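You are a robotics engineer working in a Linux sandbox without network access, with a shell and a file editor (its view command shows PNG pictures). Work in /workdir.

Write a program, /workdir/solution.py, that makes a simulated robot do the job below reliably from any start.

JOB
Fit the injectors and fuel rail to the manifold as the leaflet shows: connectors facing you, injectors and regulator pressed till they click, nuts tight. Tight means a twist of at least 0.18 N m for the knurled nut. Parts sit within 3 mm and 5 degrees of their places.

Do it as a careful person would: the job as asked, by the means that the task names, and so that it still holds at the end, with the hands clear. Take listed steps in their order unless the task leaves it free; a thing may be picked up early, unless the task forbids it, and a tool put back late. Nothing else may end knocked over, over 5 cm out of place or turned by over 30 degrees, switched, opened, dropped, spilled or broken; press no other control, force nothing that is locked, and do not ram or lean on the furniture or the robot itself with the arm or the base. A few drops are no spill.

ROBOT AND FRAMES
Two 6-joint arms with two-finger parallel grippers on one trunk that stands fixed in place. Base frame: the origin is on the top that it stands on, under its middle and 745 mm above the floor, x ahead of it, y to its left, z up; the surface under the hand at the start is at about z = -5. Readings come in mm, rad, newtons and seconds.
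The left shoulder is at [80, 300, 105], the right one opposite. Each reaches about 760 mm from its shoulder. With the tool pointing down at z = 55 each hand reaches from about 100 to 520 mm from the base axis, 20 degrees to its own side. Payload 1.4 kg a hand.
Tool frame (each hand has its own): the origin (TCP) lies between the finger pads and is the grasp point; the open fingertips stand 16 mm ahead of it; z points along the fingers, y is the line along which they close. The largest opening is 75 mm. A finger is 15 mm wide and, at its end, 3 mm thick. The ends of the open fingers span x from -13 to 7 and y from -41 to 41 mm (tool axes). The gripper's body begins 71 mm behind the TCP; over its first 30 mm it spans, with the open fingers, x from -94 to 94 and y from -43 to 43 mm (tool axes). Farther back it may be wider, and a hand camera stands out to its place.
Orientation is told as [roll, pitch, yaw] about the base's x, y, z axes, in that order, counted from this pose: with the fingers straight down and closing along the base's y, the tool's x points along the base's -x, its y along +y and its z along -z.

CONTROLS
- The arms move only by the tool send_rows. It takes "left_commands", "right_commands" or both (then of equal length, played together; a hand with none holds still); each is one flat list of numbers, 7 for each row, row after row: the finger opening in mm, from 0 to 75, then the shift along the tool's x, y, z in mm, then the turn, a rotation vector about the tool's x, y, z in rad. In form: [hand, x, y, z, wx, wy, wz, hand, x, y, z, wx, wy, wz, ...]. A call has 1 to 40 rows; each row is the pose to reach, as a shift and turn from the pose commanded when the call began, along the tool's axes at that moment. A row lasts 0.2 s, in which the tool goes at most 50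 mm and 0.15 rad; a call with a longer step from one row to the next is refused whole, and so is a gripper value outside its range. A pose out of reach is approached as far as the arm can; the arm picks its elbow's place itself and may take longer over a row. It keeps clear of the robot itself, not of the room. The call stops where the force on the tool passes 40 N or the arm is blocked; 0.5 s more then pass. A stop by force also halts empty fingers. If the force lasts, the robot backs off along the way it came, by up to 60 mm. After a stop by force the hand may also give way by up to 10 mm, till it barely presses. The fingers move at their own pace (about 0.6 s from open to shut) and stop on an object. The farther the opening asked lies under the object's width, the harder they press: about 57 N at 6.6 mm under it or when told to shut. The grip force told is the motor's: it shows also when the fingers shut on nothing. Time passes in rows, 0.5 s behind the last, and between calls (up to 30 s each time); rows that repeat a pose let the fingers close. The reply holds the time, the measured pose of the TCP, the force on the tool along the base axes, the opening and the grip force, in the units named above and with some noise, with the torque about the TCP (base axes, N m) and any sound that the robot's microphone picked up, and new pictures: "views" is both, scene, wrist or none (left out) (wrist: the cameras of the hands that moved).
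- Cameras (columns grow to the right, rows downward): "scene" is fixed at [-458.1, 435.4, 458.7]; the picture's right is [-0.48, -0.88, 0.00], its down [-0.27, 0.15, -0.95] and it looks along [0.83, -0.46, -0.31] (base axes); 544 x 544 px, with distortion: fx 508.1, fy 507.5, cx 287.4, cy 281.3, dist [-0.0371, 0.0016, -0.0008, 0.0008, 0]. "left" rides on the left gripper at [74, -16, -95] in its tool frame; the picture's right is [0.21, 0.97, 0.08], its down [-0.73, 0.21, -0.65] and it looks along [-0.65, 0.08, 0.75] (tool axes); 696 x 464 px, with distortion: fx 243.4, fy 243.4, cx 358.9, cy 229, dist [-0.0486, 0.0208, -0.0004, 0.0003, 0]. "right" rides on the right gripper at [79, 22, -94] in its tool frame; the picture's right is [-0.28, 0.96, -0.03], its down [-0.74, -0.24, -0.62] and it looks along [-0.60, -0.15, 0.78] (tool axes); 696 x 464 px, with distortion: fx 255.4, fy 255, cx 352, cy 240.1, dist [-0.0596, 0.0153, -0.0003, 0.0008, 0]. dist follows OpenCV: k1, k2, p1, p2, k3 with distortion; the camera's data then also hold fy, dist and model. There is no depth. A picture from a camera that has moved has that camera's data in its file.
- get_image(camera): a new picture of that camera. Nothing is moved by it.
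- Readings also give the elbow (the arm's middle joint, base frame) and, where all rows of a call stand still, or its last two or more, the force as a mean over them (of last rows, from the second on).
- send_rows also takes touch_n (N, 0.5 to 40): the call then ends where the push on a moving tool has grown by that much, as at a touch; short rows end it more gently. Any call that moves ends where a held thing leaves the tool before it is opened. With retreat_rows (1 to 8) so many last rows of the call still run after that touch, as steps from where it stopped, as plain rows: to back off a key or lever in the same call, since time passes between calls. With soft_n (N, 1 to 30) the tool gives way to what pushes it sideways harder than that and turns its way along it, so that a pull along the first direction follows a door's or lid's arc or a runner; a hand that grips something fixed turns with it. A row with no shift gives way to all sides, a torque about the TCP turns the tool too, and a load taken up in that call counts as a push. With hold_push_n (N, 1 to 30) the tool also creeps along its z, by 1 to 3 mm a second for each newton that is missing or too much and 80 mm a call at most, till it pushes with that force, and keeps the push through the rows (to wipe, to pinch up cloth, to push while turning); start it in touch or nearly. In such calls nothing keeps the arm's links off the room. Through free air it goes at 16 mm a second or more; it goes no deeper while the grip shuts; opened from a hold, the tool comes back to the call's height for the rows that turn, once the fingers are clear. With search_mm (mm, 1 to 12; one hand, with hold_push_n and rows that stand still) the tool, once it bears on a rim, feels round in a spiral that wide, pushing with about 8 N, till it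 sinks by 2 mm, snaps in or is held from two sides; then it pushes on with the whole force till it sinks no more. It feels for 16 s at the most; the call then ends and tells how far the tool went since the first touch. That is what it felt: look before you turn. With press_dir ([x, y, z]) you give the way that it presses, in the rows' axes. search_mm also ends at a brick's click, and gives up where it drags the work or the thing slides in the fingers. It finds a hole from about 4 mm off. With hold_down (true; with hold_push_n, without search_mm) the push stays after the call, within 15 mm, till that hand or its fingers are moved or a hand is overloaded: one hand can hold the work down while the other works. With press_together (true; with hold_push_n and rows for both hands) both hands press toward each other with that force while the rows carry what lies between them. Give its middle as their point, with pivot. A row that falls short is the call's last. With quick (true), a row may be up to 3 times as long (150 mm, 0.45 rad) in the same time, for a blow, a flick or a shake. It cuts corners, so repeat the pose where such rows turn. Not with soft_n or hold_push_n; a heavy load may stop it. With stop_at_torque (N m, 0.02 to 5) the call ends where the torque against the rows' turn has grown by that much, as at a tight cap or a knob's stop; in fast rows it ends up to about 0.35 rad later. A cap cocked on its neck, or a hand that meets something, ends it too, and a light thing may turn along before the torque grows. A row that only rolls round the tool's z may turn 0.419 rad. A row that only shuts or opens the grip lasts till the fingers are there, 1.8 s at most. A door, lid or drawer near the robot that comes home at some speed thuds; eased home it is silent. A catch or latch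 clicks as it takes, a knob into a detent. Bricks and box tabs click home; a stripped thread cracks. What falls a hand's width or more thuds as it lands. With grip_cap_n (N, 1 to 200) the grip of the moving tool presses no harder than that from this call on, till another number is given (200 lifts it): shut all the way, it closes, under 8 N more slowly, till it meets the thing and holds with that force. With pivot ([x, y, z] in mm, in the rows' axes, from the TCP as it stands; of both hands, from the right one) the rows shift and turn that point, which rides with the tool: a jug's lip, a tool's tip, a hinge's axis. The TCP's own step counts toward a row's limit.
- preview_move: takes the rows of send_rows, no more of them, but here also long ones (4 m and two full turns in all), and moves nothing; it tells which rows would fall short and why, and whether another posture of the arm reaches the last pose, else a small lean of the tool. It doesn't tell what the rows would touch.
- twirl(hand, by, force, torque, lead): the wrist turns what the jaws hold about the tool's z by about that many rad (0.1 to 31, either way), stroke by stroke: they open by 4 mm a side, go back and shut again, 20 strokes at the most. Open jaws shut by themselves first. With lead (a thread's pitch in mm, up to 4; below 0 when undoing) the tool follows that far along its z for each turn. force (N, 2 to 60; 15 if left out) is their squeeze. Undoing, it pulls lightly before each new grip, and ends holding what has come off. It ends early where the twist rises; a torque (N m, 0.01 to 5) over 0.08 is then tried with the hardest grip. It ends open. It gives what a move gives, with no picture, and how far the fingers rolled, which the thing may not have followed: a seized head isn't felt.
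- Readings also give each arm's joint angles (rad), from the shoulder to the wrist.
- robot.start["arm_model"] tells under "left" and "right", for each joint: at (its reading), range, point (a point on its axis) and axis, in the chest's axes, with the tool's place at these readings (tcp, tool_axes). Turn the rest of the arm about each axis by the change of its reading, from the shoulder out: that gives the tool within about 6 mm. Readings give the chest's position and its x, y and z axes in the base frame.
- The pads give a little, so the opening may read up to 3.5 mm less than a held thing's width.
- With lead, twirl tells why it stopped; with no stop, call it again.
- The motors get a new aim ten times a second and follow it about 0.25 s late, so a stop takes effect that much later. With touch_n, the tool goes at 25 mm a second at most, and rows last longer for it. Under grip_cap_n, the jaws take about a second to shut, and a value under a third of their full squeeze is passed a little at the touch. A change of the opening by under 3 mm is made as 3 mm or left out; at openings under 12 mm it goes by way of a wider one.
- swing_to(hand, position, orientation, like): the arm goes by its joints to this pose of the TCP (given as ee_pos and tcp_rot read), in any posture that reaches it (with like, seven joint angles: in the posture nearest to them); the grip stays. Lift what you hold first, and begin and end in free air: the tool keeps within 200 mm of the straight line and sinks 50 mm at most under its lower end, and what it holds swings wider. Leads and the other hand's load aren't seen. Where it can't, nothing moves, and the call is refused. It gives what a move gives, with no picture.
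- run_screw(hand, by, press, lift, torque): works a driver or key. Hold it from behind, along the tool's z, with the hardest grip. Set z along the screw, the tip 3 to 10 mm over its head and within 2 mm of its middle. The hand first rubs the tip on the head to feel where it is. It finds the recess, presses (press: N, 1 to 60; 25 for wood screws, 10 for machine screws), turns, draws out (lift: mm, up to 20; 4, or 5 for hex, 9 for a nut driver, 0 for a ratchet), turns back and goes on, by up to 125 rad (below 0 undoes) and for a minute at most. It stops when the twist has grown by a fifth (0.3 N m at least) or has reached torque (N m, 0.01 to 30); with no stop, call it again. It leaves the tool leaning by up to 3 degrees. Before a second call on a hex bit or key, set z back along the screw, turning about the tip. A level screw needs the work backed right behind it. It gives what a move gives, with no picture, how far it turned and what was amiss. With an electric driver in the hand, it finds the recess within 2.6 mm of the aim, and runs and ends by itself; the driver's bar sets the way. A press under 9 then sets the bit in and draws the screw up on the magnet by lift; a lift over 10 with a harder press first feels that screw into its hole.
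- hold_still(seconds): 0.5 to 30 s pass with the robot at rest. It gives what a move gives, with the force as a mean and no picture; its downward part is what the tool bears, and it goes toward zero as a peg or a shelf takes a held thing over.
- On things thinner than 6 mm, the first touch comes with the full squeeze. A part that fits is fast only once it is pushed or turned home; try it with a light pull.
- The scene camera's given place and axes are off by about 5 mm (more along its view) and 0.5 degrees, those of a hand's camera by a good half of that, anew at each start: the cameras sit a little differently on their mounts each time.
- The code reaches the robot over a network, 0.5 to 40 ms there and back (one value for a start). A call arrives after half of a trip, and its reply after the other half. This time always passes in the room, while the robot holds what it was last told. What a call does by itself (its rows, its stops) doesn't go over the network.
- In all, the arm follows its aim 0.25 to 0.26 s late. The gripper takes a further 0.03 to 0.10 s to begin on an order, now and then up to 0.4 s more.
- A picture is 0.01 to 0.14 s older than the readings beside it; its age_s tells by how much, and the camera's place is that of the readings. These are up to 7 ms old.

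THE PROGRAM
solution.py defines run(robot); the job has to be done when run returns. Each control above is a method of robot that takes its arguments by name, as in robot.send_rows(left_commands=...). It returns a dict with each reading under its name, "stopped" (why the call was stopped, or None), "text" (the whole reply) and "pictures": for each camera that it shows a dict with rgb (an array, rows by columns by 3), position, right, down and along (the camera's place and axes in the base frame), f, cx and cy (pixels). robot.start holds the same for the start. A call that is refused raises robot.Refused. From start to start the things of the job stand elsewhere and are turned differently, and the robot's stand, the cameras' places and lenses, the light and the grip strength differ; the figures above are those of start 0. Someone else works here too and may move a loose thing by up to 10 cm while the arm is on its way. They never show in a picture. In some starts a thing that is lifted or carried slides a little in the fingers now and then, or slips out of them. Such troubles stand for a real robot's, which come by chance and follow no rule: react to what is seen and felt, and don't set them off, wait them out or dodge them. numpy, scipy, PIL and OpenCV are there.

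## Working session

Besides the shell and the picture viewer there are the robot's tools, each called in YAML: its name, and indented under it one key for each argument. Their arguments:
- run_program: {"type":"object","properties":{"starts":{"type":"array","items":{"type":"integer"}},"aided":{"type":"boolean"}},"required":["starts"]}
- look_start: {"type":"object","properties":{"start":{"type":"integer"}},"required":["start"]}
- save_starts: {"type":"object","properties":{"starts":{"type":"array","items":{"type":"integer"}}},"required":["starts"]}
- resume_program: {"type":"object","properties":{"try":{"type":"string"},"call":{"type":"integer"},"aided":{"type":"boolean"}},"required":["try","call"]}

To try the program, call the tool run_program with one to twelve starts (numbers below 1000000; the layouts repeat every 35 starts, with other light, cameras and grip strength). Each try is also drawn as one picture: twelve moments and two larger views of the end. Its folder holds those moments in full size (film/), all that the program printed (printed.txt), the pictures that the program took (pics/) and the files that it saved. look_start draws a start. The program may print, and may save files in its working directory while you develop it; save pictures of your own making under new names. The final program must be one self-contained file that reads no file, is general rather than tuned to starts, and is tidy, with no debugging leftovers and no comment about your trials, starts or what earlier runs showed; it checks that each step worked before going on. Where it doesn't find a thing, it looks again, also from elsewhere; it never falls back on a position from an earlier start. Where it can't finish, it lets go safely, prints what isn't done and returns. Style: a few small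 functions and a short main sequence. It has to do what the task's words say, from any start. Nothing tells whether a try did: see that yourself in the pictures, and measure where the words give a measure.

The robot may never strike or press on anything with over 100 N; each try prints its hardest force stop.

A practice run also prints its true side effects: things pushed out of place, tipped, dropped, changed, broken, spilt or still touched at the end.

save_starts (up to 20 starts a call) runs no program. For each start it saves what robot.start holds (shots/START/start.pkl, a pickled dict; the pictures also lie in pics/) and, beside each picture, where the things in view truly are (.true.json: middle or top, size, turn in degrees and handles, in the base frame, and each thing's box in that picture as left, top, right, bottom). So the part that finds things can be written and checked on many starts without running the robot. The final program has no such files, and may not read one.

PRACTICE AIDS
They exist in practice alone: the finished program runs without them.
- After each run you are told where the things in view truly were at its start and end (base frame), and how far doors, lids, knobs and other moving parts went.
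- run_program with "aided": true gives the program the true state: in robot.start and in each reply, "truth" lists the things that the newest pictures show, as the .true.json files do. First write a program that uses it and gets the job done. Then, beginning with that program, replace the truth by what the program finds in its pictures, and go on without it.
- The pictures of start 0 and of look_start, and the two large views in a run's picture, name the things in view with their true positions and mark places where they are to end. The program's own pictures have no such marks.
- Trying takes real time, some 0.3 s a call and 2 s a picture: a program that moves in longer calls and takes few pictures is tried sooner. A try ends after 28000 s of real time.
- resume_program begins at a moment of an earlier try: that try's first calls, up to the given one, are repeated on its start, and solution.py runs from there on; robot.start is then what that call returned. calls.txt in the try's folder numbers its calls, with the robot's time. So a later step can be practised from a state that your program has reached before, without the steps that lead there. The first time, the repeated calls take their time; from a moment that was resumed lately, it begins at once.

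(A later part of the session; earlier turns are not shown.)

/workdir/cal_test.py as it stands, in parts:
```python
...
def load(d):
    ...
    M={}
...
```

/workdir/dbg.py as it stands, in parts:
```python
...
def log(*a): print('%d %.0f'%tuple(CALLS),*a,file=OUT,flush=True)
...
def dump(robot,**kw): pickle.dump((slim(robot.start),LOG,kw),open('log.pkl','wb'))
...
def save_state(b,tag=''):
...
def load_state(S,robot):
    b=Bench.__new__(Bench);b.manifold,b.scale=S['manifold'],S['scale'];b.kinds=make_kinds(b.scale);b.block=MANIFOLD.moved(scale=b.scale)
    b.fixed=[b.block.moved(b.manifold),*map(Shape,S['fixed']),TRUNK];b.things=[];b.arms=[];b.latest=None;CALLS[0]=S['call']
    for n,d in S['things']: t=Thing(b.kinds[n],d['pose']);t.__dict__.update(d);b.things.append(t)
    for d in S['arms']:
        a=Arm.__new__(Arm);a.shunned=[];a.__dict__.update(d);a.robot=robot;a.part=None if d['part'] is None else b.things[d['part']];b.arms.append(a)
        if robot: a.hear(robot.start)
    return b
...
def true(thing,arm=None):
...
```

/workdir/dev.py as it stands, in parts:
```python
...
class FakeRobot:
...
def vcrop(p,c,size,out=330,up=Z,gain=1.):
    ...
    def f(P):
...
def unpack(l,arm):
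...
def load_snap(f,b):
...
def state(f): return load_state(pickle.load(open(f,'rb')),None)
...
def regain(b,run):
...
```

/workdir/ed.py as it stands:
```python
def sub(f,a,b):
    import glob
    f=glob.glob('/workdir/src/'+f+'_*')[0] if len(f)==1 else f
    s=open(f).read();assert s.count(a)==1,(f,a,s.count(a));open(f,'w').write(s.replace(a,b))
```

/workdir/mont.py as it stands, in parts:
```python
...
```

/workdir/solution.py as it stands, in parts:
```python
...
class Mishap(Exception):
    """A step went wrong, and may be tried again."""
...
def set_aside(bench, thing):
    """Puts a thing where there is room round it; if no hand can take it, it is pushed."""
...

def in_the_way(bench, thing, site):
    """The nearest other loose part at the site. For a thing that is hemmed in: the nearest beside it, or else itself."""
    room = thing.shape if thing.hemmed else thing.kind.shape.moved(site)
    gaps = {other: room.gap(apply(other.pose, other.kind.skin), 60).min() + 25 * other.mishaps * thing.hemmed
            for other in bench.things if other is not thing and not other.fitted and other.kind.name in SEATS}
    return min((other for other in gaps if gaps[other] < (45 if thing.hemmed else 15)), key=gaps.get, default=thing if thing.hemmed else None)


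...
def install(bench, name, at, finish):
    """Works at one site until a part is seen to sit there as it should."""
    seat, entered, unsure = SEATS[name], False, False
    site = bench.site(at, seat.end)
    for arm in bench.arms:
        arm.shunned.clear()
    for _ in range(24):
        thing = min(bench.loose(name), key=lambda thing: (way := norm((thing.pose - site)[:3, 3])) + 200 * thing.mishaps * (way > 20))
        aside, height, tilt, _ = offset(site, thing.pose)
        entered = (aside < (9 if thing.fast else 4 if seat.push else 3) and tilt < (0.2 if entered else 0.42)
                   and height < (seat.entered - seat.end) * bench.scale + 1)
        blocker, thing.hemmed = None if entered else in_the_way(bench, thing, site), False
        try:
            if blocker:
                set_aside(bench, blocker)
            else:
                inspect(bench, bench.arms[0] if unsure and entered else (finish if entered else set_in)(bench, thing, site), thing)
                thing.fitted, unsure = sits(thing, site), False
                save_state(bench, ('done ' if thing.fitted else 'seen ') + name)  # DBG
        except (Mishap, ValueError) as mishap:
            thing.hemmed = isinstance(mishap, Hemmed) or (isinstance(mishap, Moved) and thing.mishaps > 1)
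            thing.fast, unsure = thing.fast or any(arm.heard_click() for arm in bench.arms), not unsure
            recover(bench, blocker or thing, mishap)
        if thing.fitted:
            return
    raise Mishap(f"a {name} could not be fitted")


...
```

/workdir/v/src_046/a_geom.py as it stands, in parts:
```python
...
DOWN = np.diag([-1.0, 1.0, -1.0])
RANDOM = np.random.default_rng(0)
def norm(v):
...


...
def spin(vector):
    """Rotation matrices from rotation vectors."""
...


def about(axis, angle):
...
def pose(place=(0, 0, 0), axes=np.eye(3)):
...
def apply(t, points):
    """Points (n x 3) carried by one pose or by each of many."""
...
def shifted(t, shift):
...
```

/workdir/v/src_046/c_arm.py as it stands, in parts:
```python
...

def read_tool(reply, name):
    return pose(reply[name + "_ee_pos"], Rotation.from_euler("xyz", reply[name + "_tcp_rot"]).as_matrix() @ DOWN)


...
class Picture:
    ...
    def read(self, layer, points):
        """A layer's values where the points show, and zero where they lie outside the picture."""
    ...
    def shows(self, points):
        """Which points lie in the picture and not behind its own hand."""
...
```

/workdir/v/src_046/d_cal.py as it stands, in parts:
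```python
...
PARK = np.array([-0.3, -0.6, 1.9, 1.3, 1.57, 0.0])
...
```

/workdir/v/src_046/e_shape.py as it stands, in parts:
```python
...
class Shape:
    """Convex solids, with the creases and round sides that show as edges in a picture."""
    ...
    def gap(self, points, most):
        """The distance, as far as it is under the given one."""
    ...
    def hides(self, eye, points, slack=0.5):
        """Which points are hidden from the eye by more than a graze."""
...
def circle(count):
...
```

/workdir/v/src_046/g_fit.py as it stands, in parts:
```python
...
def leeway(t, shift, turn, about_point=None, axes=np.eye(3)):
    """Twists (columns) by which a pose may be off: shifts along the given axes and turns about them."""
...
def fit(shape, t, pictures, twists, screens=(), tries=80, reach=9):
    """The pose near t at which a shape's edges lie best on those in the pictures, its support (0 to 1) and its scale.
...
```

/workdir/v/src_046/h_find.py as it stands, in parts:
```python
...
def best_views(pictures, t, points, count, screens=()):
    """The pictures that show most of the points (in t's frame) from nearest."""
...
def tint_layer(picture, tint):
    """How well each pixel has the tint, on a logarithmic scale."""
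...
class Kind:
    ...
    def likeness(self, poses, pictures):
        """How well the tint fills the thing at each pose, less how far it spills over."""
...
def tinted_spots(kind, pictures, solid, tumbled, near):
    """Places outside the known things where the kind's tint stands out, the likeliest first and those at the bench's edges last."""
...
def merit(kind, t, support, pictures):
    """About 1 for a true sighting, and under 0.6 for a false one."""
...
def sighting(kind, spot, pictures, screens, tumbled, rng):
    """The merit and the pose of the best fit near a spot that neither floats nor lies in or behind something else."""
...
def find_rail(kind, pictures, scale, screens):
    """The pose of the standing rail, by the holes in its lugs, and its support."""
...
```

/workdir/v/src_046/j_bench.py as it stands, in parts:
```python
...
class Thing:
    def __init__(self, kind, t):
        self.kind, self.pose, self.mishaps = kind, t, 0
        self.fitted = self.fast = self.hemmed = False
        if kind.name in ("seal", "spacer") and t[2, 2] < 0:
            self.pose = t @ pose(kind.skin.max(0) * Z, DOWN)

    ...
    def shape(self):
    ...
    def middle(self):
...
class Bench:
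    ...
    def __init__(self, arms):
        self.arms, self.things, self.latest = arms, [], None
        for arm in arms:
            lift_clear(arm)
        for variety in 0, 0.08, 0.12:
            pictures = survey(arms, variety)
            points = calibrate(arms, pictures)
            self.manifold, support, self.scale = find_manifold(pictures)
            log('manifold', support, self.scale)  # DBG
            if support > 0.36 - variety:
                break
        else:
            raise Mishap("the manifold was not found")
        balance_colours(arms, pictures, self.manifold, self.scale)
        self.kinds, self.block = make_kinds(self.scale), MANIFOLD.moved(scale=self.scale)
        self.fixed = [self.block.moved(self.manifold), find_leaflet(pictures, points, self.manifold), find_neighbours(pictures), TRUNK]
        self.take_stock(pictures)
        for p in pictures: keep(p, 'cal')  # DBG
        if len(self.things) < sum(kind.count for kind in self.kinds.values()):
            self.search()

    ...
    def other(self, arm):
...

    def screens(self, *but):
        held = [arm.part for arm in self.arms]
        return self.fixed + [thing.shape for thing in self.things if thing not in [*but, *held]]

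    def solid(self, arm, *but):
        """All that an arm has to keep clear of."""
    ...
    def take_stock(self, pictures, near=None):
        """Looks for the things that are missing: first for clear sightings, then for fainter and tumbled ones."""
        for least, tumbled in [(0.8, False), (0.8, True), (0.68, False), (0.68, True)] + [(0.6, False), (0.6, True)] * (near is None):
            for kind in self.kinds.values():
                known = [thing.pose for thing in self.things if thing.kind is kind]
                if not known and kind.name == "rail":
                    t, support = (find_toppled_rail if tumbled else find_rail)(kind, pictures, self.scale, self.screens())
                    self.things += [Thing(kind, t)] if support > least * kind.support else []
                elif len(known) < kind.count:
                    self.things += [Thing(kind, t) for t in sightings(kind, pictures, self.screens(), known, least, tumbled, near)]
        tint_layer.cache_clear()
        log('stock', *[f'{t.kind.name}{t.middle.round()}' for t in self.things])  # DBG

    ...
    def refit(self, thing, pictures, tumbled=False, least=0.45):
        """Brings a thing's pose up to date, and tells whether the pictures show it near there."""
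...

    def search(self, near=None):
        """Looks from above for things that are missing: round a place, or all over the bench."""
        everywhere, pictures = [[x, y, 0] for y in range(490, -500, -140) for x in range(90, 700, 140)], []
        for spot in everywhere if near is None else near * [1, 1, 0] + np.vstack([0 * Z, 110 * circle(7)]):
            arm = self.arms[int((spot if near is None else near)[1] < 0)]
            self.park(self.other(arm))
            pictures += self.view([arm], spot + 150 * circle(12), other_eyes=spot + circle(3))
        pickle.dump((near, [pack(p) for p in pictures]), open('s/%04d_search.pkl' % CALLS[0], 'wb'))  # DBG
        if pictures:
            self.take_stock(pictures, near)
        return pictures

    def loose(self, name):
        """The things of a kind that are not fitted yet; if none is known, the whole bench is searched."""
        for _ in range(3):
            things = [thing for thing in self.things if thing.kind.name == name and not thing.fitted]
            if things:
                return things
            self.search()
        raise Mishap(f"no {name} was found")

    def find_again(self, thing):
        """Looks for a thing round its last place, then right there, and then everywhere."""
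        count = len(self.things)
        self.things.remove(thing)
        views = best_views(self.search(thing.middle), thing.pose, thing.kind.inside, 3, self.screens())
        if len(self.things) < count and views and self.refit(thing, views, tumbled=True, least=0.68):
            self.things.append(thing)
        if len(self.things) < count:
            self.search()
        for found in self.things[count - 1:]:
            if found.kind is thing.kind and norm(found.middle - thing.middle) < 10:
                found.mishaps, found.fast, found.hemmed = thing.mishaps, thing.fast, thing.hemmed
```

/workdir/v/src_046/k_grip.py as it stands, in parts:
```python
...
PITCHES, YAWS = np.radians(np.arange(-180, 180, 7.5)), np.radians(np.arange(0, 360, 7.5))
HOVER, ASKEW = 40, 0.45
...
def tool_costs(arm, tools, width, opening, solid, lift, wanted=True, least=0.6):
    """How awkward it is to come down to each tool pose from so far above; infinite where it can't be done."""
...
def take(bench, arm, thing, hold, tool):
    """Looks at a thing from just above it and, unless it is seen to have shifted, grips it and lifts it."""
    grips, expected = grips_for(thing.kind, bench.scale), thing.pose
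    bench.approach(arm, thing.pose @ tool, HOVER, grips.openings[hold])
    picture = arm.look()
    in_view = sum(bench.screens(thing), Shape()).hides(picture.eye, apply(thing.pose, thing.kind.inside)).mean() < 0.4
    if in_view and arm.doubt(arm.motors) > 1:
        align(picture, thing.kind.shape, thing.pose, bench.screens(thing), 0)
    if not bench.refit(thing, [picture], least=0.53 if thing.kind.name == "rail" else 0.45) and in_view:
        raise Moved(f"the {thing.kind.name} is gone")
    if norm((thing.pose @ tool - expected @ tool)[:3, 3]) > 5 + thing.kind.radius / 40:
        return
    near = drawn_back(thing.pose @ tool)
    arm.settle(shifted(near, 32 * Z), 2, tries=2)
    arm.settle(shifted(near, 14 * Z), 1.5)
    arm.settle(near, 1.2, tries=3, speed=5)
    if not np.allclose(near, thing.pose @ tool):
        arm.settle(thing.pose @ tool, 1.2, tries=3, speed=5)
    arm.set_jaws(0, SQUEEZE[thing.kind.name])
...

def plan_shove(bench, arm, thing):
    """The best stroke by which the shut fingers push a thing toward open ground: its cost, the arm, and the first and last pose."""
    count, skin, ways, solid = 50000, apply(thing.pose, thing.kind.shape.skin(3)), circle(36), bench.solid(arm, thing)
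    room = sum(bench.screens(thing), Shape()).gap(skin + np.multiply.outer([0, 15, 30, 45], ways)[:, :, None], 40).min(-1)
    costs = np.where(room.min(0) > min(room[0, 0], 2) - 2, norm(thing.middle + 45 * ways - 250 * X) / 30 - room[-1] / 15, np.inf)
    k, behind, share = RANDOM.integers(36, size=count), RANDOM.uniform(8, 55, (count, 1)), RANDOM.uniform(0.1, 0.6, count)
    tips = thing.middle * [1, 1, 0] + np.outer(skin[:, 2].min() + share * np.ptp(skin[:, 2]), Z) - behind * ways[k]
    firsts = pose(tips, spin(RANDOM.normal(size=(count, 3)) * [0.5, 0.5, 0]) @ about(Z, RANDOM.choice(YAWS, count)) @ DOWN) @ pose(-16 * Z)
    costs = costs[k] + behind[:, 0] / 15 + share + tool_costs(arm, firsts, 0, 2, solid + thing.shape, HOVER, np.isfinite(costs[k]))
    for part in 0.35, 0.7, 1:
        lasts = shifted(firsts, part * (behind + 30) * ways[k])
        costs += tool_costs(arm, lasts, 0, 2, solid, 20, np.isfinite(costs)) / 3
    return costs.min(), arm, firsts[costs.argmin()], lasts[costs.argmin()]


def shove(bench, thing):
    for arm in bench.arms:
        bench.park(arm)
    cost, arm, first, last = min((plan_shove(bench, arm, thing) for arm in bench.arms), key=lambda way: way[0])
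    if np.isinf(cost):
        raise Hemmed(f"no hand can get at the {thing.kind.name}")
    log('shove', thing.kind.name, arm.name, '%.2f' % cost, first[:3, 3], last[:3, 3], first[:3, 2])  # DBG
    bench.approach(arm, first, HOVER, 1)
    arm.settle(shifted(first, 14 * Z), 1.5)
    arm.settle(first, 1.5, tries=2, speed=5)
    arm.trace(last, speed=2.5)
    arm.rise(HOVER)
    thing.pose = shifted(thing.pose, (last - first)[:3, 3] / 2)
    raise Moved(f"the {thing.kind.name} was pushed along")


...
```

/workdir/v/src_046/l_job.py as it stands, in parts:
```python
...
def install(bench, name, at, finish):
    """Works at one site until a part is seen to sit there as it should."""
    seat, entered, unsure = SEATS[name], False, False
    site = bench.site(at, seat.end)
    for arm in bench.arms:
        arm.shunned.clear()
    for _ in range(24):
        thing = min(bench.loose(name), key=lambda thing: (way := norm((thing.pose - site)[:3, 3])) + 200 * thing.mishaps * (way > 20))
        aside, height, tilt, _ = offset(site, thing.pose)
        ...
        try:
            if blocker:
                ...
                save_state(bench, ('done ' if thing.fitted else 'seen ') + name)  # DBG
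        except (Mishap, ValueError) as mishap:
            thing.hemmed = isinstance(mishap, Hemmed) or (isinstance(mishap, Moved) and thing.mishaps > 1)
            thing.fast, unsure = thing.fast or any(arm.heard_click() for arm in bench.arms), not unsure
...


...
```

```bash
cd /workdir && cat > r6.py <<'EOF'
from dev import *
import dev;dev.OUT=open('/dev/null','w')
R=[]
for run in sys.argv[2:]:
    lines=open(f'runs/{run}/out.txt').read().split('\n')
    S=sorted(glob.glob(f'runs/{run}/s/*_state.pkl'));b0=state(S[0]);regain(b0,run)
    for s,nxt in zip(S,S[1:]):
        c=int(os.path.basename(s)[:4]);c2=int(os.path.basename(nxt)[:4])
        if not any(l.startswith(f'{c} ') and ' plan ' in l for l in lines): continue
        F=[f for f in sorted(glob.glob(f'runs/{run}/s/*_refit.pkl')) if c<int(os.path.basename(f)[:4])<=c2]
        if not F: continue
        b=state(s)
        for a,a0 in zip(b.arms,b0.arms): a.gains=a0.gains
        k,t,P=load_snap(F[0],b);p=P[0]
        for th in b.things:
            if th.fitted or (th.kind is k and norm(th.pose[:3,3]-t[:3,3])<25): continue
            sc=b.screens(th);pts=apply(th.pose,th.kind.inside);d=norm(pts-p.eye)
            vis=(p.shows(pts)&~sum(sc,Shape()).hides(p.eye,pts)&(d<420))
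            if vis.mean()<0.25: continue
            t2,sup,_=fit(th.kind.shape,th.pose,[p],th.kind.leeway(th.pose,3,False),sc,40,12)
            R.append((run,int(os.path.basename(F[0])[:4]),th.kind.name,vis.mean(),d[vis].mean(),sup/th.kind.support,merit(th.kind,t2,sup,[p])))
        tint_layer.cache_clear()
pickle.dump(R,open(f'v/r6_{sys.argv[1]}.pkl','wb'))
EOF
(timeout 570 python3 r6.py a $(cd runs; ls -d 045_*) > v/r6a.txt 2>&1 &) ; time timeout 570 python3 r6.py b $(cd runs; ls -d 046_*); sleep 20; cat v/r6a.txt; cat > r7.py <<'EOF'
import pickle,numpy as np
R=pickle.load(open('v/r6_a.pkl','rb'))+pickle.load(open('v/r6_b.pkl','rb'))
for n in sorted({r[2] for r in R}):
    for lo,hi in((.25,.7),(.7,1.1)):
        v=[r[5] for r in R if r[2]==n and lo<=r[3]<hi];print(n,lo,len(v),np.percentile(v,[0,2,10,50]).round(2) if v else '')
for r in R:
    if r[5]<0.5: print(*r[:3],np.round(r[3:],2))
EOF
python3 r7.py | head -90
```

```text
injector 0.25 24 [0.3  0.39 0.87 1.15]
injector 0.7 127 [0.04 0.09 0.85 1.12]
injector stand 0.25 45 [0.68 0.86 0.97 1.13]
injector stand 0.7 51 [0.81 0.83 0.97 1.14]
nut 0.25 16 [0.28 0.37 0.6  0.97]
nut 0.7 70 [0.6  0.67 0.79 1.05]
rail 0.25 49 [0.03 0.05 0.1  0.91]
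rail 0.7 14 [0.05 0.06 0.15 1.02]
regulator 0.25 5 [0.3  0.37 0.66 1.31]
regulator 0.7 35 [0.19 0.22 0.81 1.32]
regulator stand 0.25 21 [0.89 0.93 1.05 1.15]
regulator stand 0.7 41 [0.89 0.91 0.94 1.06]
seal 0.25 3 [1.05 1.06 1.08 1.17]
seal 0.7 21 [0.93 0.94 0.97 1.08]
spacer 0.25 11 [1.   1.04 1.19 1.42]
spacer 0.7 19 [0.85 0.9  1.14 1.37]
045_start75 976 regulator [1.0000e+00 2.0136e+02 1.9000e-01 2.0000e-02]
045_start81 136 rail [  0.25 248.12   0.31   0.31]
045_start81 418 rail [5.5000e-01 3.5742e+02 3.4000e-01 3.4000e-01]
045_start83 76 injector [  0.52 340.64   0.49   0.41]
045_start86 924 nut [ 2.5000e-01  3.7281e+02  2.8000e-01 -0.0000e+00]
045_start88 228 injector [7.500e-01 2.161e+02 6.000e-02 0.000e+00]
045_start88 375 injector [1.0000e+00 2.0586e+02 7.0000e-02 0.0000e+00]
045_start88 375 injector [  0.7  145.82   0.18   0.  ]
045_start88 441 injector [9.2000e-01 1.3545e+02 1.3000e-01 4.0000e-02]
045_start88 747 regulator [4.200e-01 2.646e+02 3.000e-01 1.000e-02]
045_start88 1149 regulator [1.0000e+00 3.2771e+02 2.4000e-01 1.2000e-01]
045_start93 131 injector [1.0000e+00 1.9058e+02 4.0000e-02 0.0000e+00]
045_start93 260 injector [1.0000e+00 3.6575e+02 1.1000e-01 0.0000e+00]
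046_start70 315 injector [5.0000e-01 2.8221e+02 3.0000e-01 1.0000e-01]
046_start74 415 rail [8.8000e-01 2.8468e+02 2.7000e-01 2.7000e-01]
046_start82 114 rail [8.0000e-01 2.2705e+02 9.0000e-02 9.0000e-02]
046_start82 123 rail [3.5000e-01 2.3312e+02 3.0000e-02 3.0000e-02]
046_start82 178 rail [6.2000e-01 2.1388e+02 9.0000e-02 9.0000e-02]
046_start82 187 rail [2.8000e-01 3.7977e+02 3.4000e-01 3.4000e-01]
046_start82 239 rail [5.7000e-01 2.0772e+02 9.0000e-02 9.0000e-02]
046_start82 283 rail [7.0000e-01 2.0718e+02 5.0000e-02 5.0000e-02]
046_start82 292 rail [5.2000e-01 1.9378e+02 1.0000e-01 1.0000e-01]
046_start82 437 rail [6.0000e-01 1.8819e+02 7.0000e-02 7.0000e-02]
046_start82 511 rail [4.2000e-01 1.0407e+02 5.0000e-02 5.0000e-02]
real	0m17.025s
user	0m16.479s
sys	0m0.328s
```

```bash
cd /workdir && cat > e.py <<'EOF'
from ed import sub
sub('c','''def read_tool(''','''class Astray(Exception):
    """A thing other than the one worked at is not where it was."""


def read_tool(''')
sub('j','self.fitted = self.fast = self.hemmed = False','self.fitted = self.fast = self.hemmed = self.confirmed = False')
sub('j','''    def search(self, near=None):''','''    def gone(self, thing, pictures):
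        """Whether the pictures should show a loose thing at its place, but don't."""
        kind, screens, points = thing.kind, self.screens(thing), apply(thing.pose, thing.kind.inside)
        views = [p for p in best_views([] if thing.fitted else pictures, thing.pose, kind.inside, 3, screens)
                 if (p.shows(points) & ~sum(screens, Shape()).hides(p.eye, points) & (norm(points - p.eye) < 380)).mean() > 0.3]
        return bool(views) and all(fit(kind.shape, thing.pose, [p], kind.leeway(thing.pose, 3, False), screens, 40, 12)[1] < 0.4 * kind.support
                                   for p in views)

    def search(self, near=None):''')
sub('j','''        if pictures:
            self.take_stock(pictures, near)''','''        if pictures:
            self.things = [thing for thing in self.things if not self.gone(thing, pictures)]
            self.take_stock(pictures, near)''')
sub('j','''        count = len(self.things)
        self.things.remove(thing)
        views = best_views(self.search(thing.middle), thing.pose, thing.kind.inside, 3, self.screens())
        if len(self.things) < count and views and self.refit(thing, views, tumbled=True, least=0.68):
            self.things.append(thing)
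        if len(self.things) < count:
            self.search()
        for found in self.things[count - 1:]:
            if found.kind is thing.kind and norm(found.middle - thing.middle) < 10:
                found.mishaps, found.fast, found.hemmed = thing.mishaps, thing.fast, thing.hemmed''','''        count, alike = len(self.things), len(self.of_kind(thing.kind))
        self.things.remove(thing)
        views = best_views(self.search(thing.middle), thing.pose, thing.kind.inside, 3, self.screens())
        if len(self.of_kind(thing.kind)) < alike and views and self.refit(thing, views, tumbled=True, least=0.68):
            self.things.append(thing)
        if len(self.things) < count:
            self.search()
        for found in self.of_kind(thing.kind):
            if norm(found.middle - thing.middle) < 10:
                found.mishaps, found.fast, found.hemmed, found.confirmed = thing.mishaps, thing.fast, thing.hemmed, True''')
sub('j','''    def screens(self, *but):''','''    def of_kind(self, kind):
        return [thing for thing in self.things if thing.kind is kind]

    def screens(self, *but):''')
sub('j','known = [thing.pose for thing in self.things if thing.kind is kind]','known = [thing.pose for thing in self.of_kind(kind)]')
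sub('j','''things = [thing for thing in self.things if thing.kind.name == name and not thing.fitted]''','''things = [thing for thing in self.of_kind(self.kinds[name]) if not thing.fitted]''')
sub('k','''    if norm((thing.pose @ tool - expected @ tool)[:3, 3]) > 5''','''    for other in bench.things:
        if other is not thing and not other.confirmed and bench.gone(other, [picture]):
            raise Astray(other)
    if norm((thing.pose @ tool - expected @ tool)[:3, 3]) > 5''')
sub('k','''"""Looks at a thing from just above it and, unless it is seen to have shifted, grips it and lifts it."""''','''"""Looks at a thing and its neighbours from just above it and, unless one has shifted, grips it and lifts it."""''')
sub('l','''        except (Mishap, ValueError) as mishap:
            thing.hemmed''','''        except Astray as astray:
            log('MISHAP astray', astray.args[0].kind.name, astray.args[0].middle, true(astray.args[0]))  # DBG
            save_state(bench, 'astray')  # DBG
            bench.find_again(*astray.args)
        except (Mishap, ValueError) as mishap:
            thing.hemmed''')
EOF
PYTHONPATH=. python3 e.py; cat ps.py; cat src/e_shape.py | sed -n 1,75p
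```

```text
def drop_test(b):
    for n in ['seal','nut','injector','regulator','spacer','seal']:
        th=b.loose(n)[-1];log('TEST',n,th.middle)
        try: shove(b,th)
        except Mishap as m: recover(b,th,m)
    for k in range(2):
        th=b.loose('seal')[0];log('TEST edge')
        try:
            T=[Transfer(b,a,th,th.pose,True) for a in b.arms]
            P=[pose(p[:3,3]*[1,1,0],p[:3,:3])@th.kind.resting([[0,.75,0]])[0] for p in free_places(b,th)[:12]]
            c,arm,hold,tool,goal=min((cheapest(T,p,HOVER,False) for p in P),key=lambda w:w[0]);take(b,arm,th,hold,tool);put_down(b,arm,goal)
        except Mishap as m: recover(b,th,m)


# ---------------------------------------------------------------- shapes

class Shape:
    """Convex solids, with the creases and round sides that show as edges in a picture."""

    def __init__(self, solids=(), creases=(), sides=(), faces=None):
        self.solids = list(solids)                      # the corners of each
        self.faces = faces or [np.unique(ConvexHull(corners).equations.round(5), axis=0) for corners in self.solids]
        self.creases = np.reshape(creases, (-1, 6))     # point, direction
        self.sides = np.reshape(sides, (-1, 9))         # point on the axis, axis, radius, slope, left or right

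    def __add__(self, other):
        return Shape(self.solids + other.solids, np.vstack([self.creases, other.creases]),
                     np.vstack([self.sides, other.sides]), self.faces + other.faces)

    def moved(self, t=np.eye(4), scale=1.0):
        def carried(rows):
            return np.c_[apply(t, rows[:, :3] * scale), rows[:, 3:6] @ t[:3, :3].T]
        return Shape([apply(t, corners * scale) for corners in self.solids], carried(self.creases),
                     np.c_[carried(self.sides), self.sides[:, 6:] * [scale, 1, 1]],
                     [face * [1, 1, 1, scale] @ inverse(t) for face in self.faces])

    def distance(self, points):
        """How far points lie outside the shape (negative inside)."""
        return np.min([(points @ face[:, :3].T + face[:, 3]).max(-1) for face in self.faces], axis=0)

    def bounds(self):
        return np.array([[corners.min(0), corners.max(0)] for corners in self.solids]).reshape(-1, 2, 3)

    def gap(self, points, most):
        """The distance, as far as it is under the given one."""
        flat = points.reshape(-1, 3)
        gaps = np.full(len(flat), float(most))
        if len(flat):
            for k in np.flatnonzero(((self.bounds[:, 0] - most < flat.max(0)) & (self.bounds[:, 1] + most > flat.min(0))).all(1)):
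                near = np.arange(len(flat))
                for axis, (low, high) in enumerate(self.bounds[k].T):
                    near = near[abs(flat[near, axis] - (low + high) / 2) < (high - low) / 2 + most]
                for some in np.array_split(near, 1 + len(near) // 50000):
                    gaps[some] = np.minimum(gaps[some], (flat[some] @ self.faces[k][:, :3].T + self.faces[k][:, 3]).max(-1))
        return gaps.reshape(points.shape[:-1])

    def hides(self, eye, points, slack=0.5):
        """Which points are hidden from the eye by more than a graze."""
        hidden = np.zeros(len(points), bool)
        for face in self.faces:
            start, rate = face[:, :3] @ eye + face[:, 3] + slack, (points - eye) @ face[:, :3].T
            crossing = -start / np.where(abs(rate) < 1e-9, 1e-9, rate)
            hidden |= np.where(rate < 0, crossing, 0).max(1) < np.where(rate >= 0, crossing, 1).min(1, initial=1)
        return hidden

    def edges(self, eye):
        """Points and directions of all edges, hidden or not, as seen from the eye."""
        centre, axis, (radius, slope, hand) = self.sides[:, :3], self.sides[:, 3:6], self.sides[:, 6:].T
        along = ((eye - centre) * axis).sum(1)
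        across = eye - centre - along[:, None] * axis
        cosine = np.clip((radius + slope * along) / np.maximum(norm(across), 1e-6), -1, 1)[:, None]
        out = cosine * unit(across) + hand[:, None] * np.sqrt(1 - cosine ** 2) * np.cross(axis, unit(across))
        points = np.where(abs(cosine) < 1, centre + radius[:, None] * out, centre)
        return np.vstack([self.creases[:, :3], points]), np.vstack([self.creases[:, 3:], axis + slope[:, None] * out])

    @functools.lru_cache(maxsize=None)
    def skin(self, spacing):
        """Points on the surface, about so far apart."""
        points = []
        for corners in self.solids:
            for triangle in corners[ConvexHull(corners).simplices]:
                counts = (2 * norm(triangle[[1, 2, 0]] - triangle[[2, 0, 1]]) / spacing).astype(int) + 3
                tip, a, b = triangle[np.argsort(counts)]
                points.append(np.linspace(tip, np.linspace(a, b, counts.min()), counts.max()).reshape(-1, 3))
        points = np.vstack(self.solids + points)
        points = points[self.distance(points) > -0.5]
```

```bash
cd /workdir && cat > e.py <<'EOF'
from ed import sub
s=open('src/k_grip.py').read()
a=s.index('def plan_shove');b=s.index('def shove(')
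sub('k',s[a:b],'''def pushes(bench, thing):
    """Random points of a thing, ways to push them, and costs: it is best pushed through its middle and toward open ground."""
    count, skin, ways = 200000, apply(thing.pose, thing.kind.shape.skin(3)), circle(36)
    room = sum(bench.screens(thing), Shape()).gap(skin + np.multiply.outer([0, 15, 30, 45], ways)[:, :, None], 40).min(-1)
    costs = np.where(room.min(0) > min(room[0, 0], 2) - 2, norm(thing.middle + 45 * ways - 250 * X) / 30 - room[-1] / 15, np.inf)
    k, share = RANDOM.integers(36, size=count), RANDOM.uniform(0.1, 0.6, count)
    if thing.kind.name == "rail":
        points = RANDOM.choice(skin[skin[:, 2] > 4], count)
        levers = abs(np.cross(points - thing.middle, ways[k])[:, 2])
        costs = np.where(thing.shape.gap(points - 8 * ways[k], 8) > 6, costs[k] + levers / 25, np.inf)
    else:
        points, costs = thing.middle * [1, 1, 0] + np.outer(skin[:, 2].min() + share * np.ptp(skin[:, 2]), Z), costs[k] + share
    some = np.flatnonzero(np.isfinite(costs))[:40000]
    return points[some], ways[k[some]], costs[some]


def plan_shove(bench, arm, thing):
    """The best stroke by which the shut fingers push a thing: its cost, the arm, and the first and last pose."""
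    (points, ways, costs), solid = pushes(bench, thing), bench.solid(arm, thing)
    behind, leans = RANDOM.uniform(8, 55, (len(costs), 1)), spin(RANDOM.normal(size=ways.shape) * [0.5, 0.5, 0])
    firsts = pose(points - behind * ways, leans @ about(Z, RANDOM.choice(YAWS, len(costs))) @ DOWN) @ pose(-16 * Z)
    costs += behind[:, 0] / 15 + tool_costs(arm, firsts, 0, 2, solid + thing.shape, HOVER)
    for part in 0.35, 0.7, 1:
        lasts = shifted(firsts, part * (behind + 28 + thing.kind.radius / 10) * ways)
        costs += tool_costs(arm, lasts, 0, 2, solid, 20, np.isfinite(costs)) / 3
    return costs.min(), arm, firsts[costs.argmin()], lasts[costs.argmin()]


''')
EOF
PYTHONPATH=. python3 e.py; cat > r8.py <<'EOF'
from dev import *
import resource
b=state('runs/046_start74/s/0849_state.pkl');th=b.loose('rail')[0];print(th.middle,th.pose[:3,1])
for a in b.arms: a.aim=a.motors=PARK.copy()
for a in b.arms:
    t0=time.time();c,_,f,l=plan_shove(b,a,th);print(a.name,c,apply(f,[16*Z]),apply(l,[16*Z]),f[:3,2],time.time()-t0,resource.getrusage(0).ru_maxrss/1e3)
EOF
python3 r8.py
```

```text
[ 112.04 -234.     20.53] [-0.09  1.    0.  ]
left 9.494037970804445 [[  78.85 -169.2    29.88]] [[ 139.69 -163.88   29.88]] [-0.32 -0.57 -0.76] 1.4474143981933594 199.992
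right 8.265704303997792 [[ 129.25 -178.01    6.34]] [[ 154.58 -123.69    6.34]] [-0.28  0.17 -0.94] 3.1634979248046875 206.136
```

```bash
cd /workdir && cat > e.py <<'EOF'
from ed import sub
sub('k','some = np.flatnonzero(np.isfinite(costs))[:40000]','some = np.argsort(np.isinf(costs))[:40000]')
sub('k','solid + thing.shape, HOVER)','solid + thing.shape, HOVER, np.isfinite(costs))')
EOF
PYTHONPATH=. python3 e.py; cat > r9.py <<'EOF'
from dev import *
import dev
def go(run,s,c,rm=None):
    b=state(f'runs/{run}/s/{s:04d}_state.pkl');regain(b,run)
    near,L=pickle.load(open(f'runs/{run}/s/{c:04d}_search.pkl','rb'));P=[unpack(l,[a for a in b.arms if a.name==l['hand']][0]) for l in L]
    for a in b.arms:
        if a.part: a.part.pose=a.held;a.part=None
    if near is not None: b.things.remove(min(b.things,key=lambda t:norm(t.middle-near)))
    g=[t for t in b.things if b.gone(t,P)];b.things=[t for t in b.things if t not in g];n=len(b.things)
    if g: b.take_stock(P,near)
    print(run,c,'gone',[(t.kind.name,t.middle.round()) for t in g],'found',[(t.kind.name,t.middle.round()) for t in b.things[n:]],flush=True)
dev.OUT=open('/dev/null','w')
for run in sys.argv[1:]:
    S=[int(os.path.basename(f)[:4]) for f in sorted(glob.glob(f'runs/{run}/s/*_state.pkl'))]
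    for f in sorted(glob.glob(f'runs/{run}/s/*_search.pkl'))[:5]:
        c=int(os.path.basename(f)[:4]);s=[x for x in S if x<c]
        if s: go(run,s[-1],c)
EOF
(timeout 560 python3 r9.py 046_start76 046_start84 045_start75 045_start86 045_start88 > v/r9.txt 2>&1 &); timeout 560 python3 r9.py 046_start82 046_start74 046_start77 046_start78 045_start81 045_start83 045_start93; sleep 30; cat v/r9.txt
```

```text
046_start82 270 gone [('rail', array([ 261., -139.,   21.]))] found [('rail', array([197., -85.,  21.])), ('seal', array([ 183., -176.,    5.]))]
046_start82 579 gone [('rail', array([ 261., -139.,   21.]))] found [('injector', array([257., -16.,  23.])), ('rail', array([179., -81.,  13.]))]
046_start82 702 gone [('rail', array([ 261., -139.,   21.])), ('injector', array([265.,  28., 110.]))] found [('injector', array([257., -16.,  23.]))]
046_start82 965 gone [('rail', array([ 261., -139.,   21.]))] found [('injector', array([256., -15.,  23.])), ('rail', array([179., -80.,  13.]))]
046_start82 1090 gone [('rail', array([ 261., -139.,   21.]))] found [('injector', array([256., -16.,  22.]))]
046_start74 522 gone [('rail', array([ 194., -203.,   20.]))] found [('rail', array([ 112., -235.,   17.])), ('injector', array([157.,   4.,   9.]))]
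046_start74 729 gone [] found []
046_start74 849 gone [] found []
046_start74 875 gone [] found []
046_start74 901 gone [] found []
046_start77 242 gone [] found []
046_start78 137 gone [] found []
046_start78 674 gone [] found []
046_start78 1600 gone [] found []
046_start78 1725 gone [] found []
046_start78 1849 gone [('regulator', array([ 572., -262.,  182.]))] found []
045_start81 836 gone [] found []
045_start83 185 gone [] found []
045_start93 372 gone [] found []
046_start76 127 gone [('rail', array([ 238., -190.,   21.]))] found [('rail', array([ 159., -172.,   23.]))]
046_start76 252 gone [('rail', array([ 238., -190.,   21.]))] found [('rail', array([ 159., -172.,   22.]))]
046_start76 416 gone [('rail', array([ 238., -190.,   21.]))] found [('rail', array([ 159., -172.,   22.])), ('seal', array([159., -54.,  38.]))]
046_start76 541 gone [('rail', array([ 238., -190.,   21.]))] found [('rail', array([ 159., -172.,   22.])), ('seal', array([159., -54.,  39.]))]
046_start76 665 gone [('rail', array([ 238., -190.,   21.]))] found [('rail', array([ 160., -172.,   22.])), ('seal', array([160., -54.,  39.]))]
046_start84 307 gone [] found []
046_start84 431 gone [('seal', array([ 355., -212.,   70.]))] found [('seal', array([ 342., -451.,    9.]))]
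046_start84 476 gone [] found []
046_start84 569 gone [] found []
046_start84 619 gone [] found []
045_start75 638 gone [] found []
045_start75 902 gone [] found []
045_start75 1809 gone [] found []
045_start75 1932 gone [('regulator', array([155.,  58.,  22.]))] found [('regulator', array([168.,  45.,  22.]))]
045_start75 2107 gone [] found []
045_start86 267 gone [] found []
045_start86 720 gone [] found []
045_start88 467 gone [('injector', array([202., 302.,  10.]))] found [('injector', array([256., 294.,   9.])), ('injector', array([179., 300.,   9.]))]
045_start88 496 gone [] found []
045_start88 1597 gone [] found []
```

```bash
cd /workdir && cat > r10.py <<'EOF'
from dev import *
run='046_start76'
b=state(f'runs/{run}/s/0102_state.pkl');ims=[]
for c in (127,252):
    near,L=pickle.load(open(f'runs/{run}/s/{c:04d}_search.pkl','rb'))
    P=[unpack(l,[a for a in b.arms if a.name==l['hand']][0]) for l in L]
    c=np.array([150,-77,5.]);V=best_views(P,pose(c),12*circle(4),8,b.fixed)
    ims+=[vcrop(p,c,110,190,up=Z+.01*X)[0] for p in V[:8]]
cv2.imwrite('v/a.png',np.vstack([np.hstack(ims[i:i+8]) for i in range(0,16,8)]))
EOF
python3 r10.py
```

```text
Traceback (most recent call last):
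  File "/workdir/r10.py", line 9, in <module>
    cv2.imwrite('v/a.png',np.vstack([np.hstack(ims[i:i+8]) for i in range(0,16,8)]))
                          ~~~~~~~~~^^^^^^^^^^^^^^^^^^^^^^^^^^^^^^^^^^^^^^^^^^^^^^^^
ValueError: all the input array dimensions except for the concatenation axis must match exactly, but along dimension 1, the array at index 0 has size 1520 and the array at index 1 has size 1140
```

View /workdir/v/a.png

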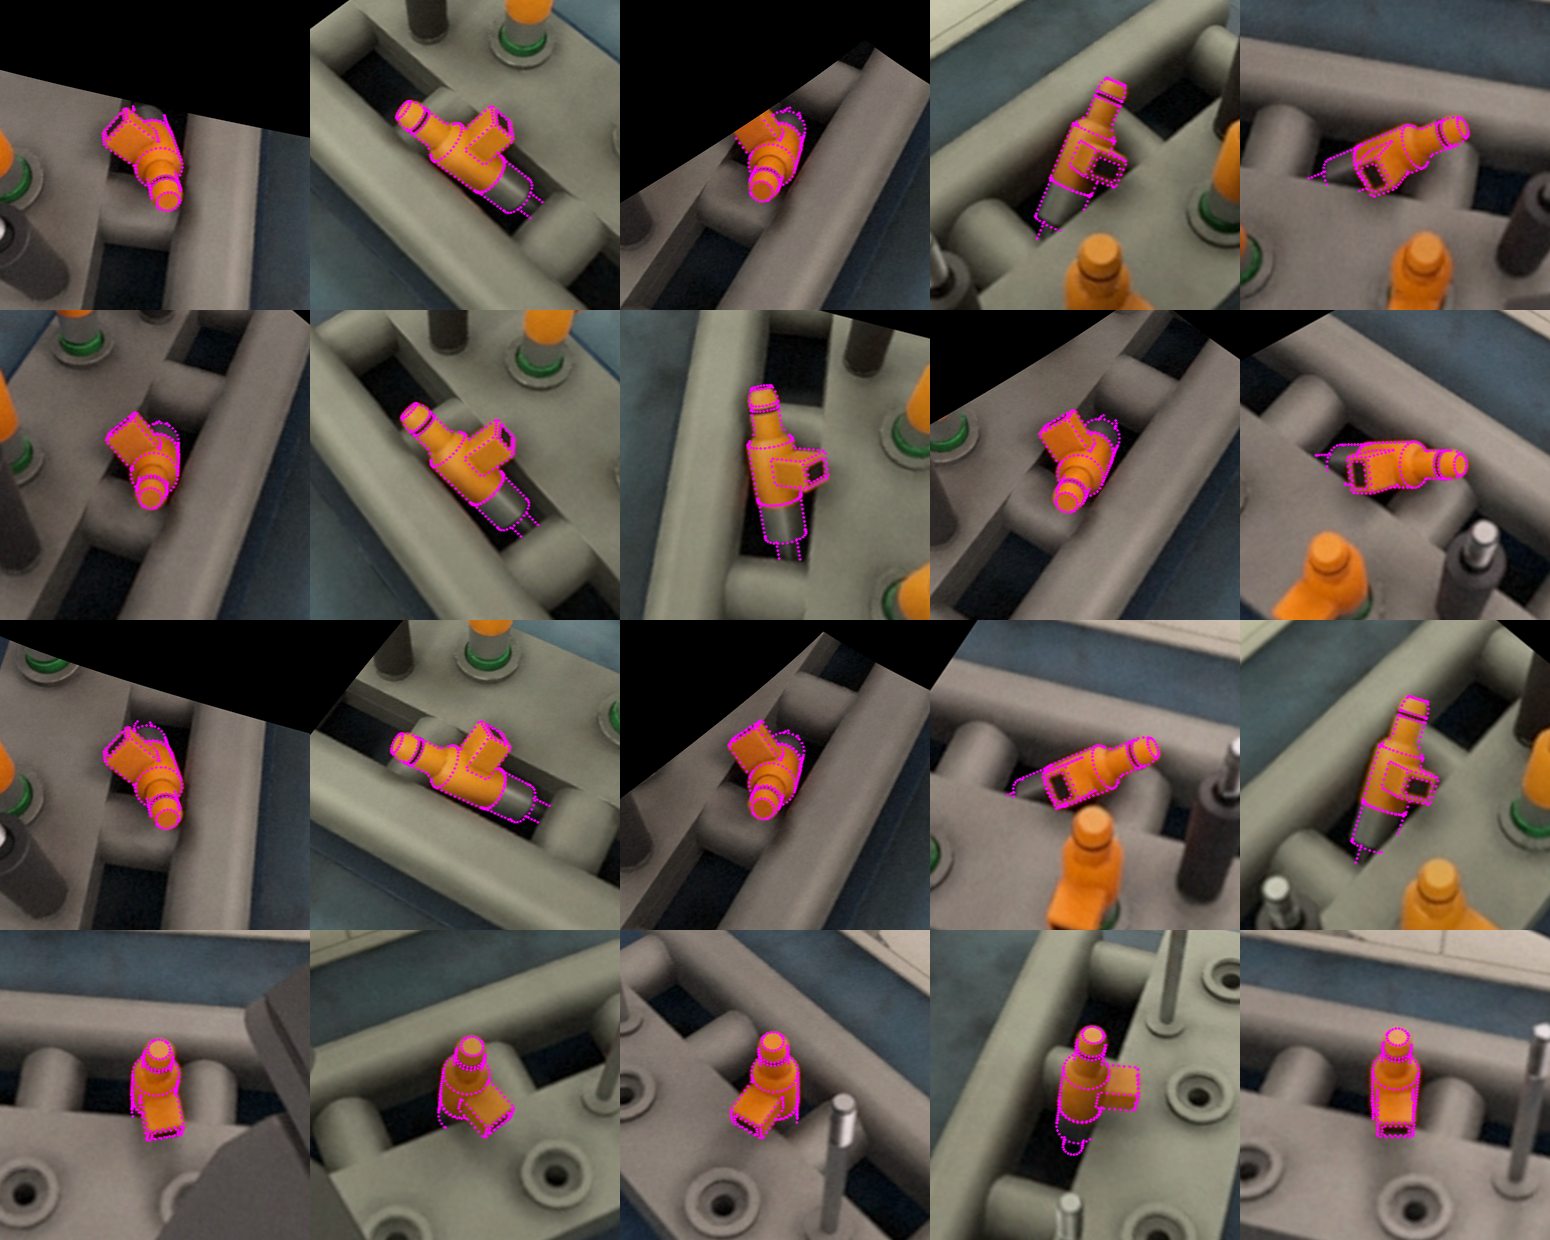

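```bash
cd /workdir && sed -i 's/V\[:8\]\]/V[:6]]/; s/ims\[i:i+8\]) for i in range(0,16,8)/ims[i:i+6]) for i in range(0,12,6)/' r10.py && python3 r10.py && echo ok
```

```text
ok
```

View /workdir/v/a.png

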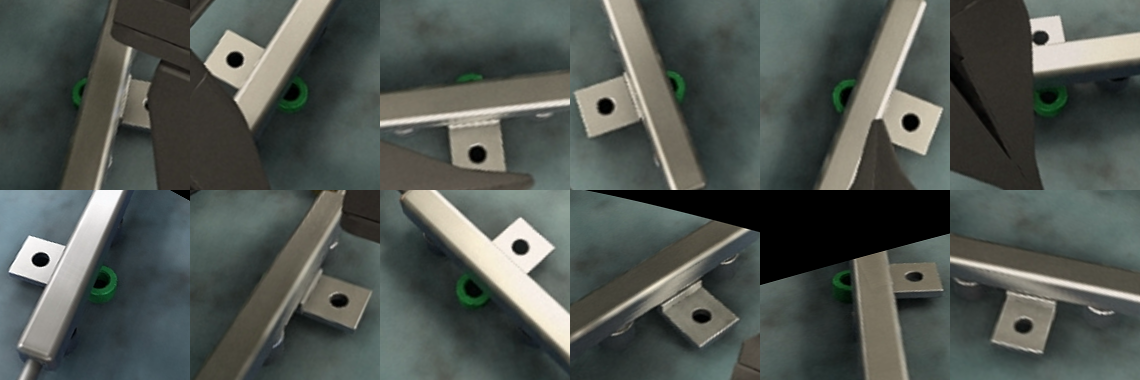

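```bash
cd /workdir && cat > r11.py <<'EOF'
from dev import *
import dev
run='046_start76'
for c in (127,252,416):
    b=state(f'runs/{run}/s/0102_state.pkl');regain(b,run)
    near,L=pickle.load(open(f'runs/{run}/s/{c:04d}_search.pkl','rb'));P=[unpack(l,[a for a in b.arms if a.name==l['hand']][0]) for l in L]
    th=min(b.things,key=lambda t:norm(t.middle-[150,-77,5]));b.things.remove(th);r=b.things[0];r.pose=find_rail(r.kind,P,b.scale,b.screens(r))[0]
    k=th.kind;sc=b.screens();solid=sum(sc,Shape())
    print(c,'refit',b.refit(th,best_views(P,th.pose,k.inside,3,sc),True,0.68))
    S=tinted_spots(k,P,solid,False,near);print([s.round() for s in S[:8]])
    for spot in S[:1]:
      for n in (7,3,2):
        views=best_views(P,pose(spot),12*circle(4),n,sc)
        print(n,'likeness',k.likeness(th.pose[None],views),[(~solid.hides(p.eye,spot+12*circle(4))&p.shows(spot+12*circle(4))).sum() for p in views],sighting(k,spot,views,sc,False,np.random.default_rng(0))[0])
EOF
python3 r11.py | sed 's/np.int64//g'
```

```text
102 0     refit seal 0.54 0.57 [-2.47 -3.47 -0.29 -5.56 -5.63  0.59]
127 refit False
[array([142., -78.,   5.])]
7 likeness [-0.01] [(4), (2), (2), (2), (2), (2)] 0.3097930950336155
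3 likeness [-0.01] [(4), (2), (2)] 0
2 likeness [0.15] [(4), (2)] 0
102 0     refit seal 0.51 0.58 [-2.92 -2.2  -1.03  2.45 -3.48 -0.12]
252 refit False
[array([144., -72.,   5.])]
7 likeness [0.08] [(2), (2), (2), (2), (2), (2), (2)] 0
102 0      joint seal [148. -79.   4.] 0.83 0.76
3 likeness [0.2] [(2), (2), (2)] 0.833475112361489
2 likeness [0.18] [(2), (2)] 0
102 0     refit seal 0.56 0.56 [-3.12 -3.04  0.12 -5.02 -4.48  0.53]
416 refit False
[array([141., -74.,   5.])]
7 likeness [0.07] [(4), (3), (2), (2), (2), (2)] 0.2622922064955535
3 likeness [0.07] [(4), (3), (2)] 0
2 likeness [0.03] [(4), (3)] 0
```

```bash
cd /workdir && cat > e.py <<'EOF'
from ed import sub
s=open('src/j_bench.py').read()
a=s.index('    def loose(');b=s.index('    def find_again(')
sub('j',s[a:b],'')
sub('j','''    def screens(self, *but):''','''    def loose(self, name):
        return [thing for thing in self.of_kind(self.kinds[name]) if not thing.fitted]

    def screens(self, *but):''')
sub('j','self.arms, self.things, self.latest = arms, [], None','self.arms, self.things, self.latest, self.looks_under = arms, [], None, 0')
sub('dbg.py','b.latest=None;','b.latest=None;b.looks_under=0;')
sub('l','''def in_the_way(''','''def choose(bench, name, site):
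    """The handiest loose part of a kind. If a search shows none, the rail instead, as the part may lie under that."""
    searches = 0
    while not bench.loose(name):
        if searches and bench.loose("rail") and bench.looks_under < 2:
            bench.looks_under += 1
            return bench.loose("rail")[0]
        if searches == 3:
            raise Mishap(f"no {name} was found")
        bench.search()
        searches += 1
    return min(bench.loose(name), key=lambda thing: (way := norm((thing.pose - site)[:3, 3])) + 200 * thing.mishaps * (way > 20))


def in_the_way(''')
sub('l','''        thing = min(bench.loose(name), key=lambda thing: (way := norm((thing.pose - site)[:3, 3])) + 200 * thing.mishaps * (way > 20))
        aside''','''        thing = choose(bench, name, site)
        aside''')
sub('l','''            if blocker:
                set_aside(bench, blocker)''','''            if blocker or thing.kind.name != name:
                set_aside(bench, blocker or thing)''')
EOF
PYTHONPATH=. python3 e.py; FRESH=1 python3 build.py pf.py; cp -r src v/src_047; python3 -m pyflakes solution.py 2>&1 | head
```

```text
2107 lines
python3.13: No module named pyflakes
```

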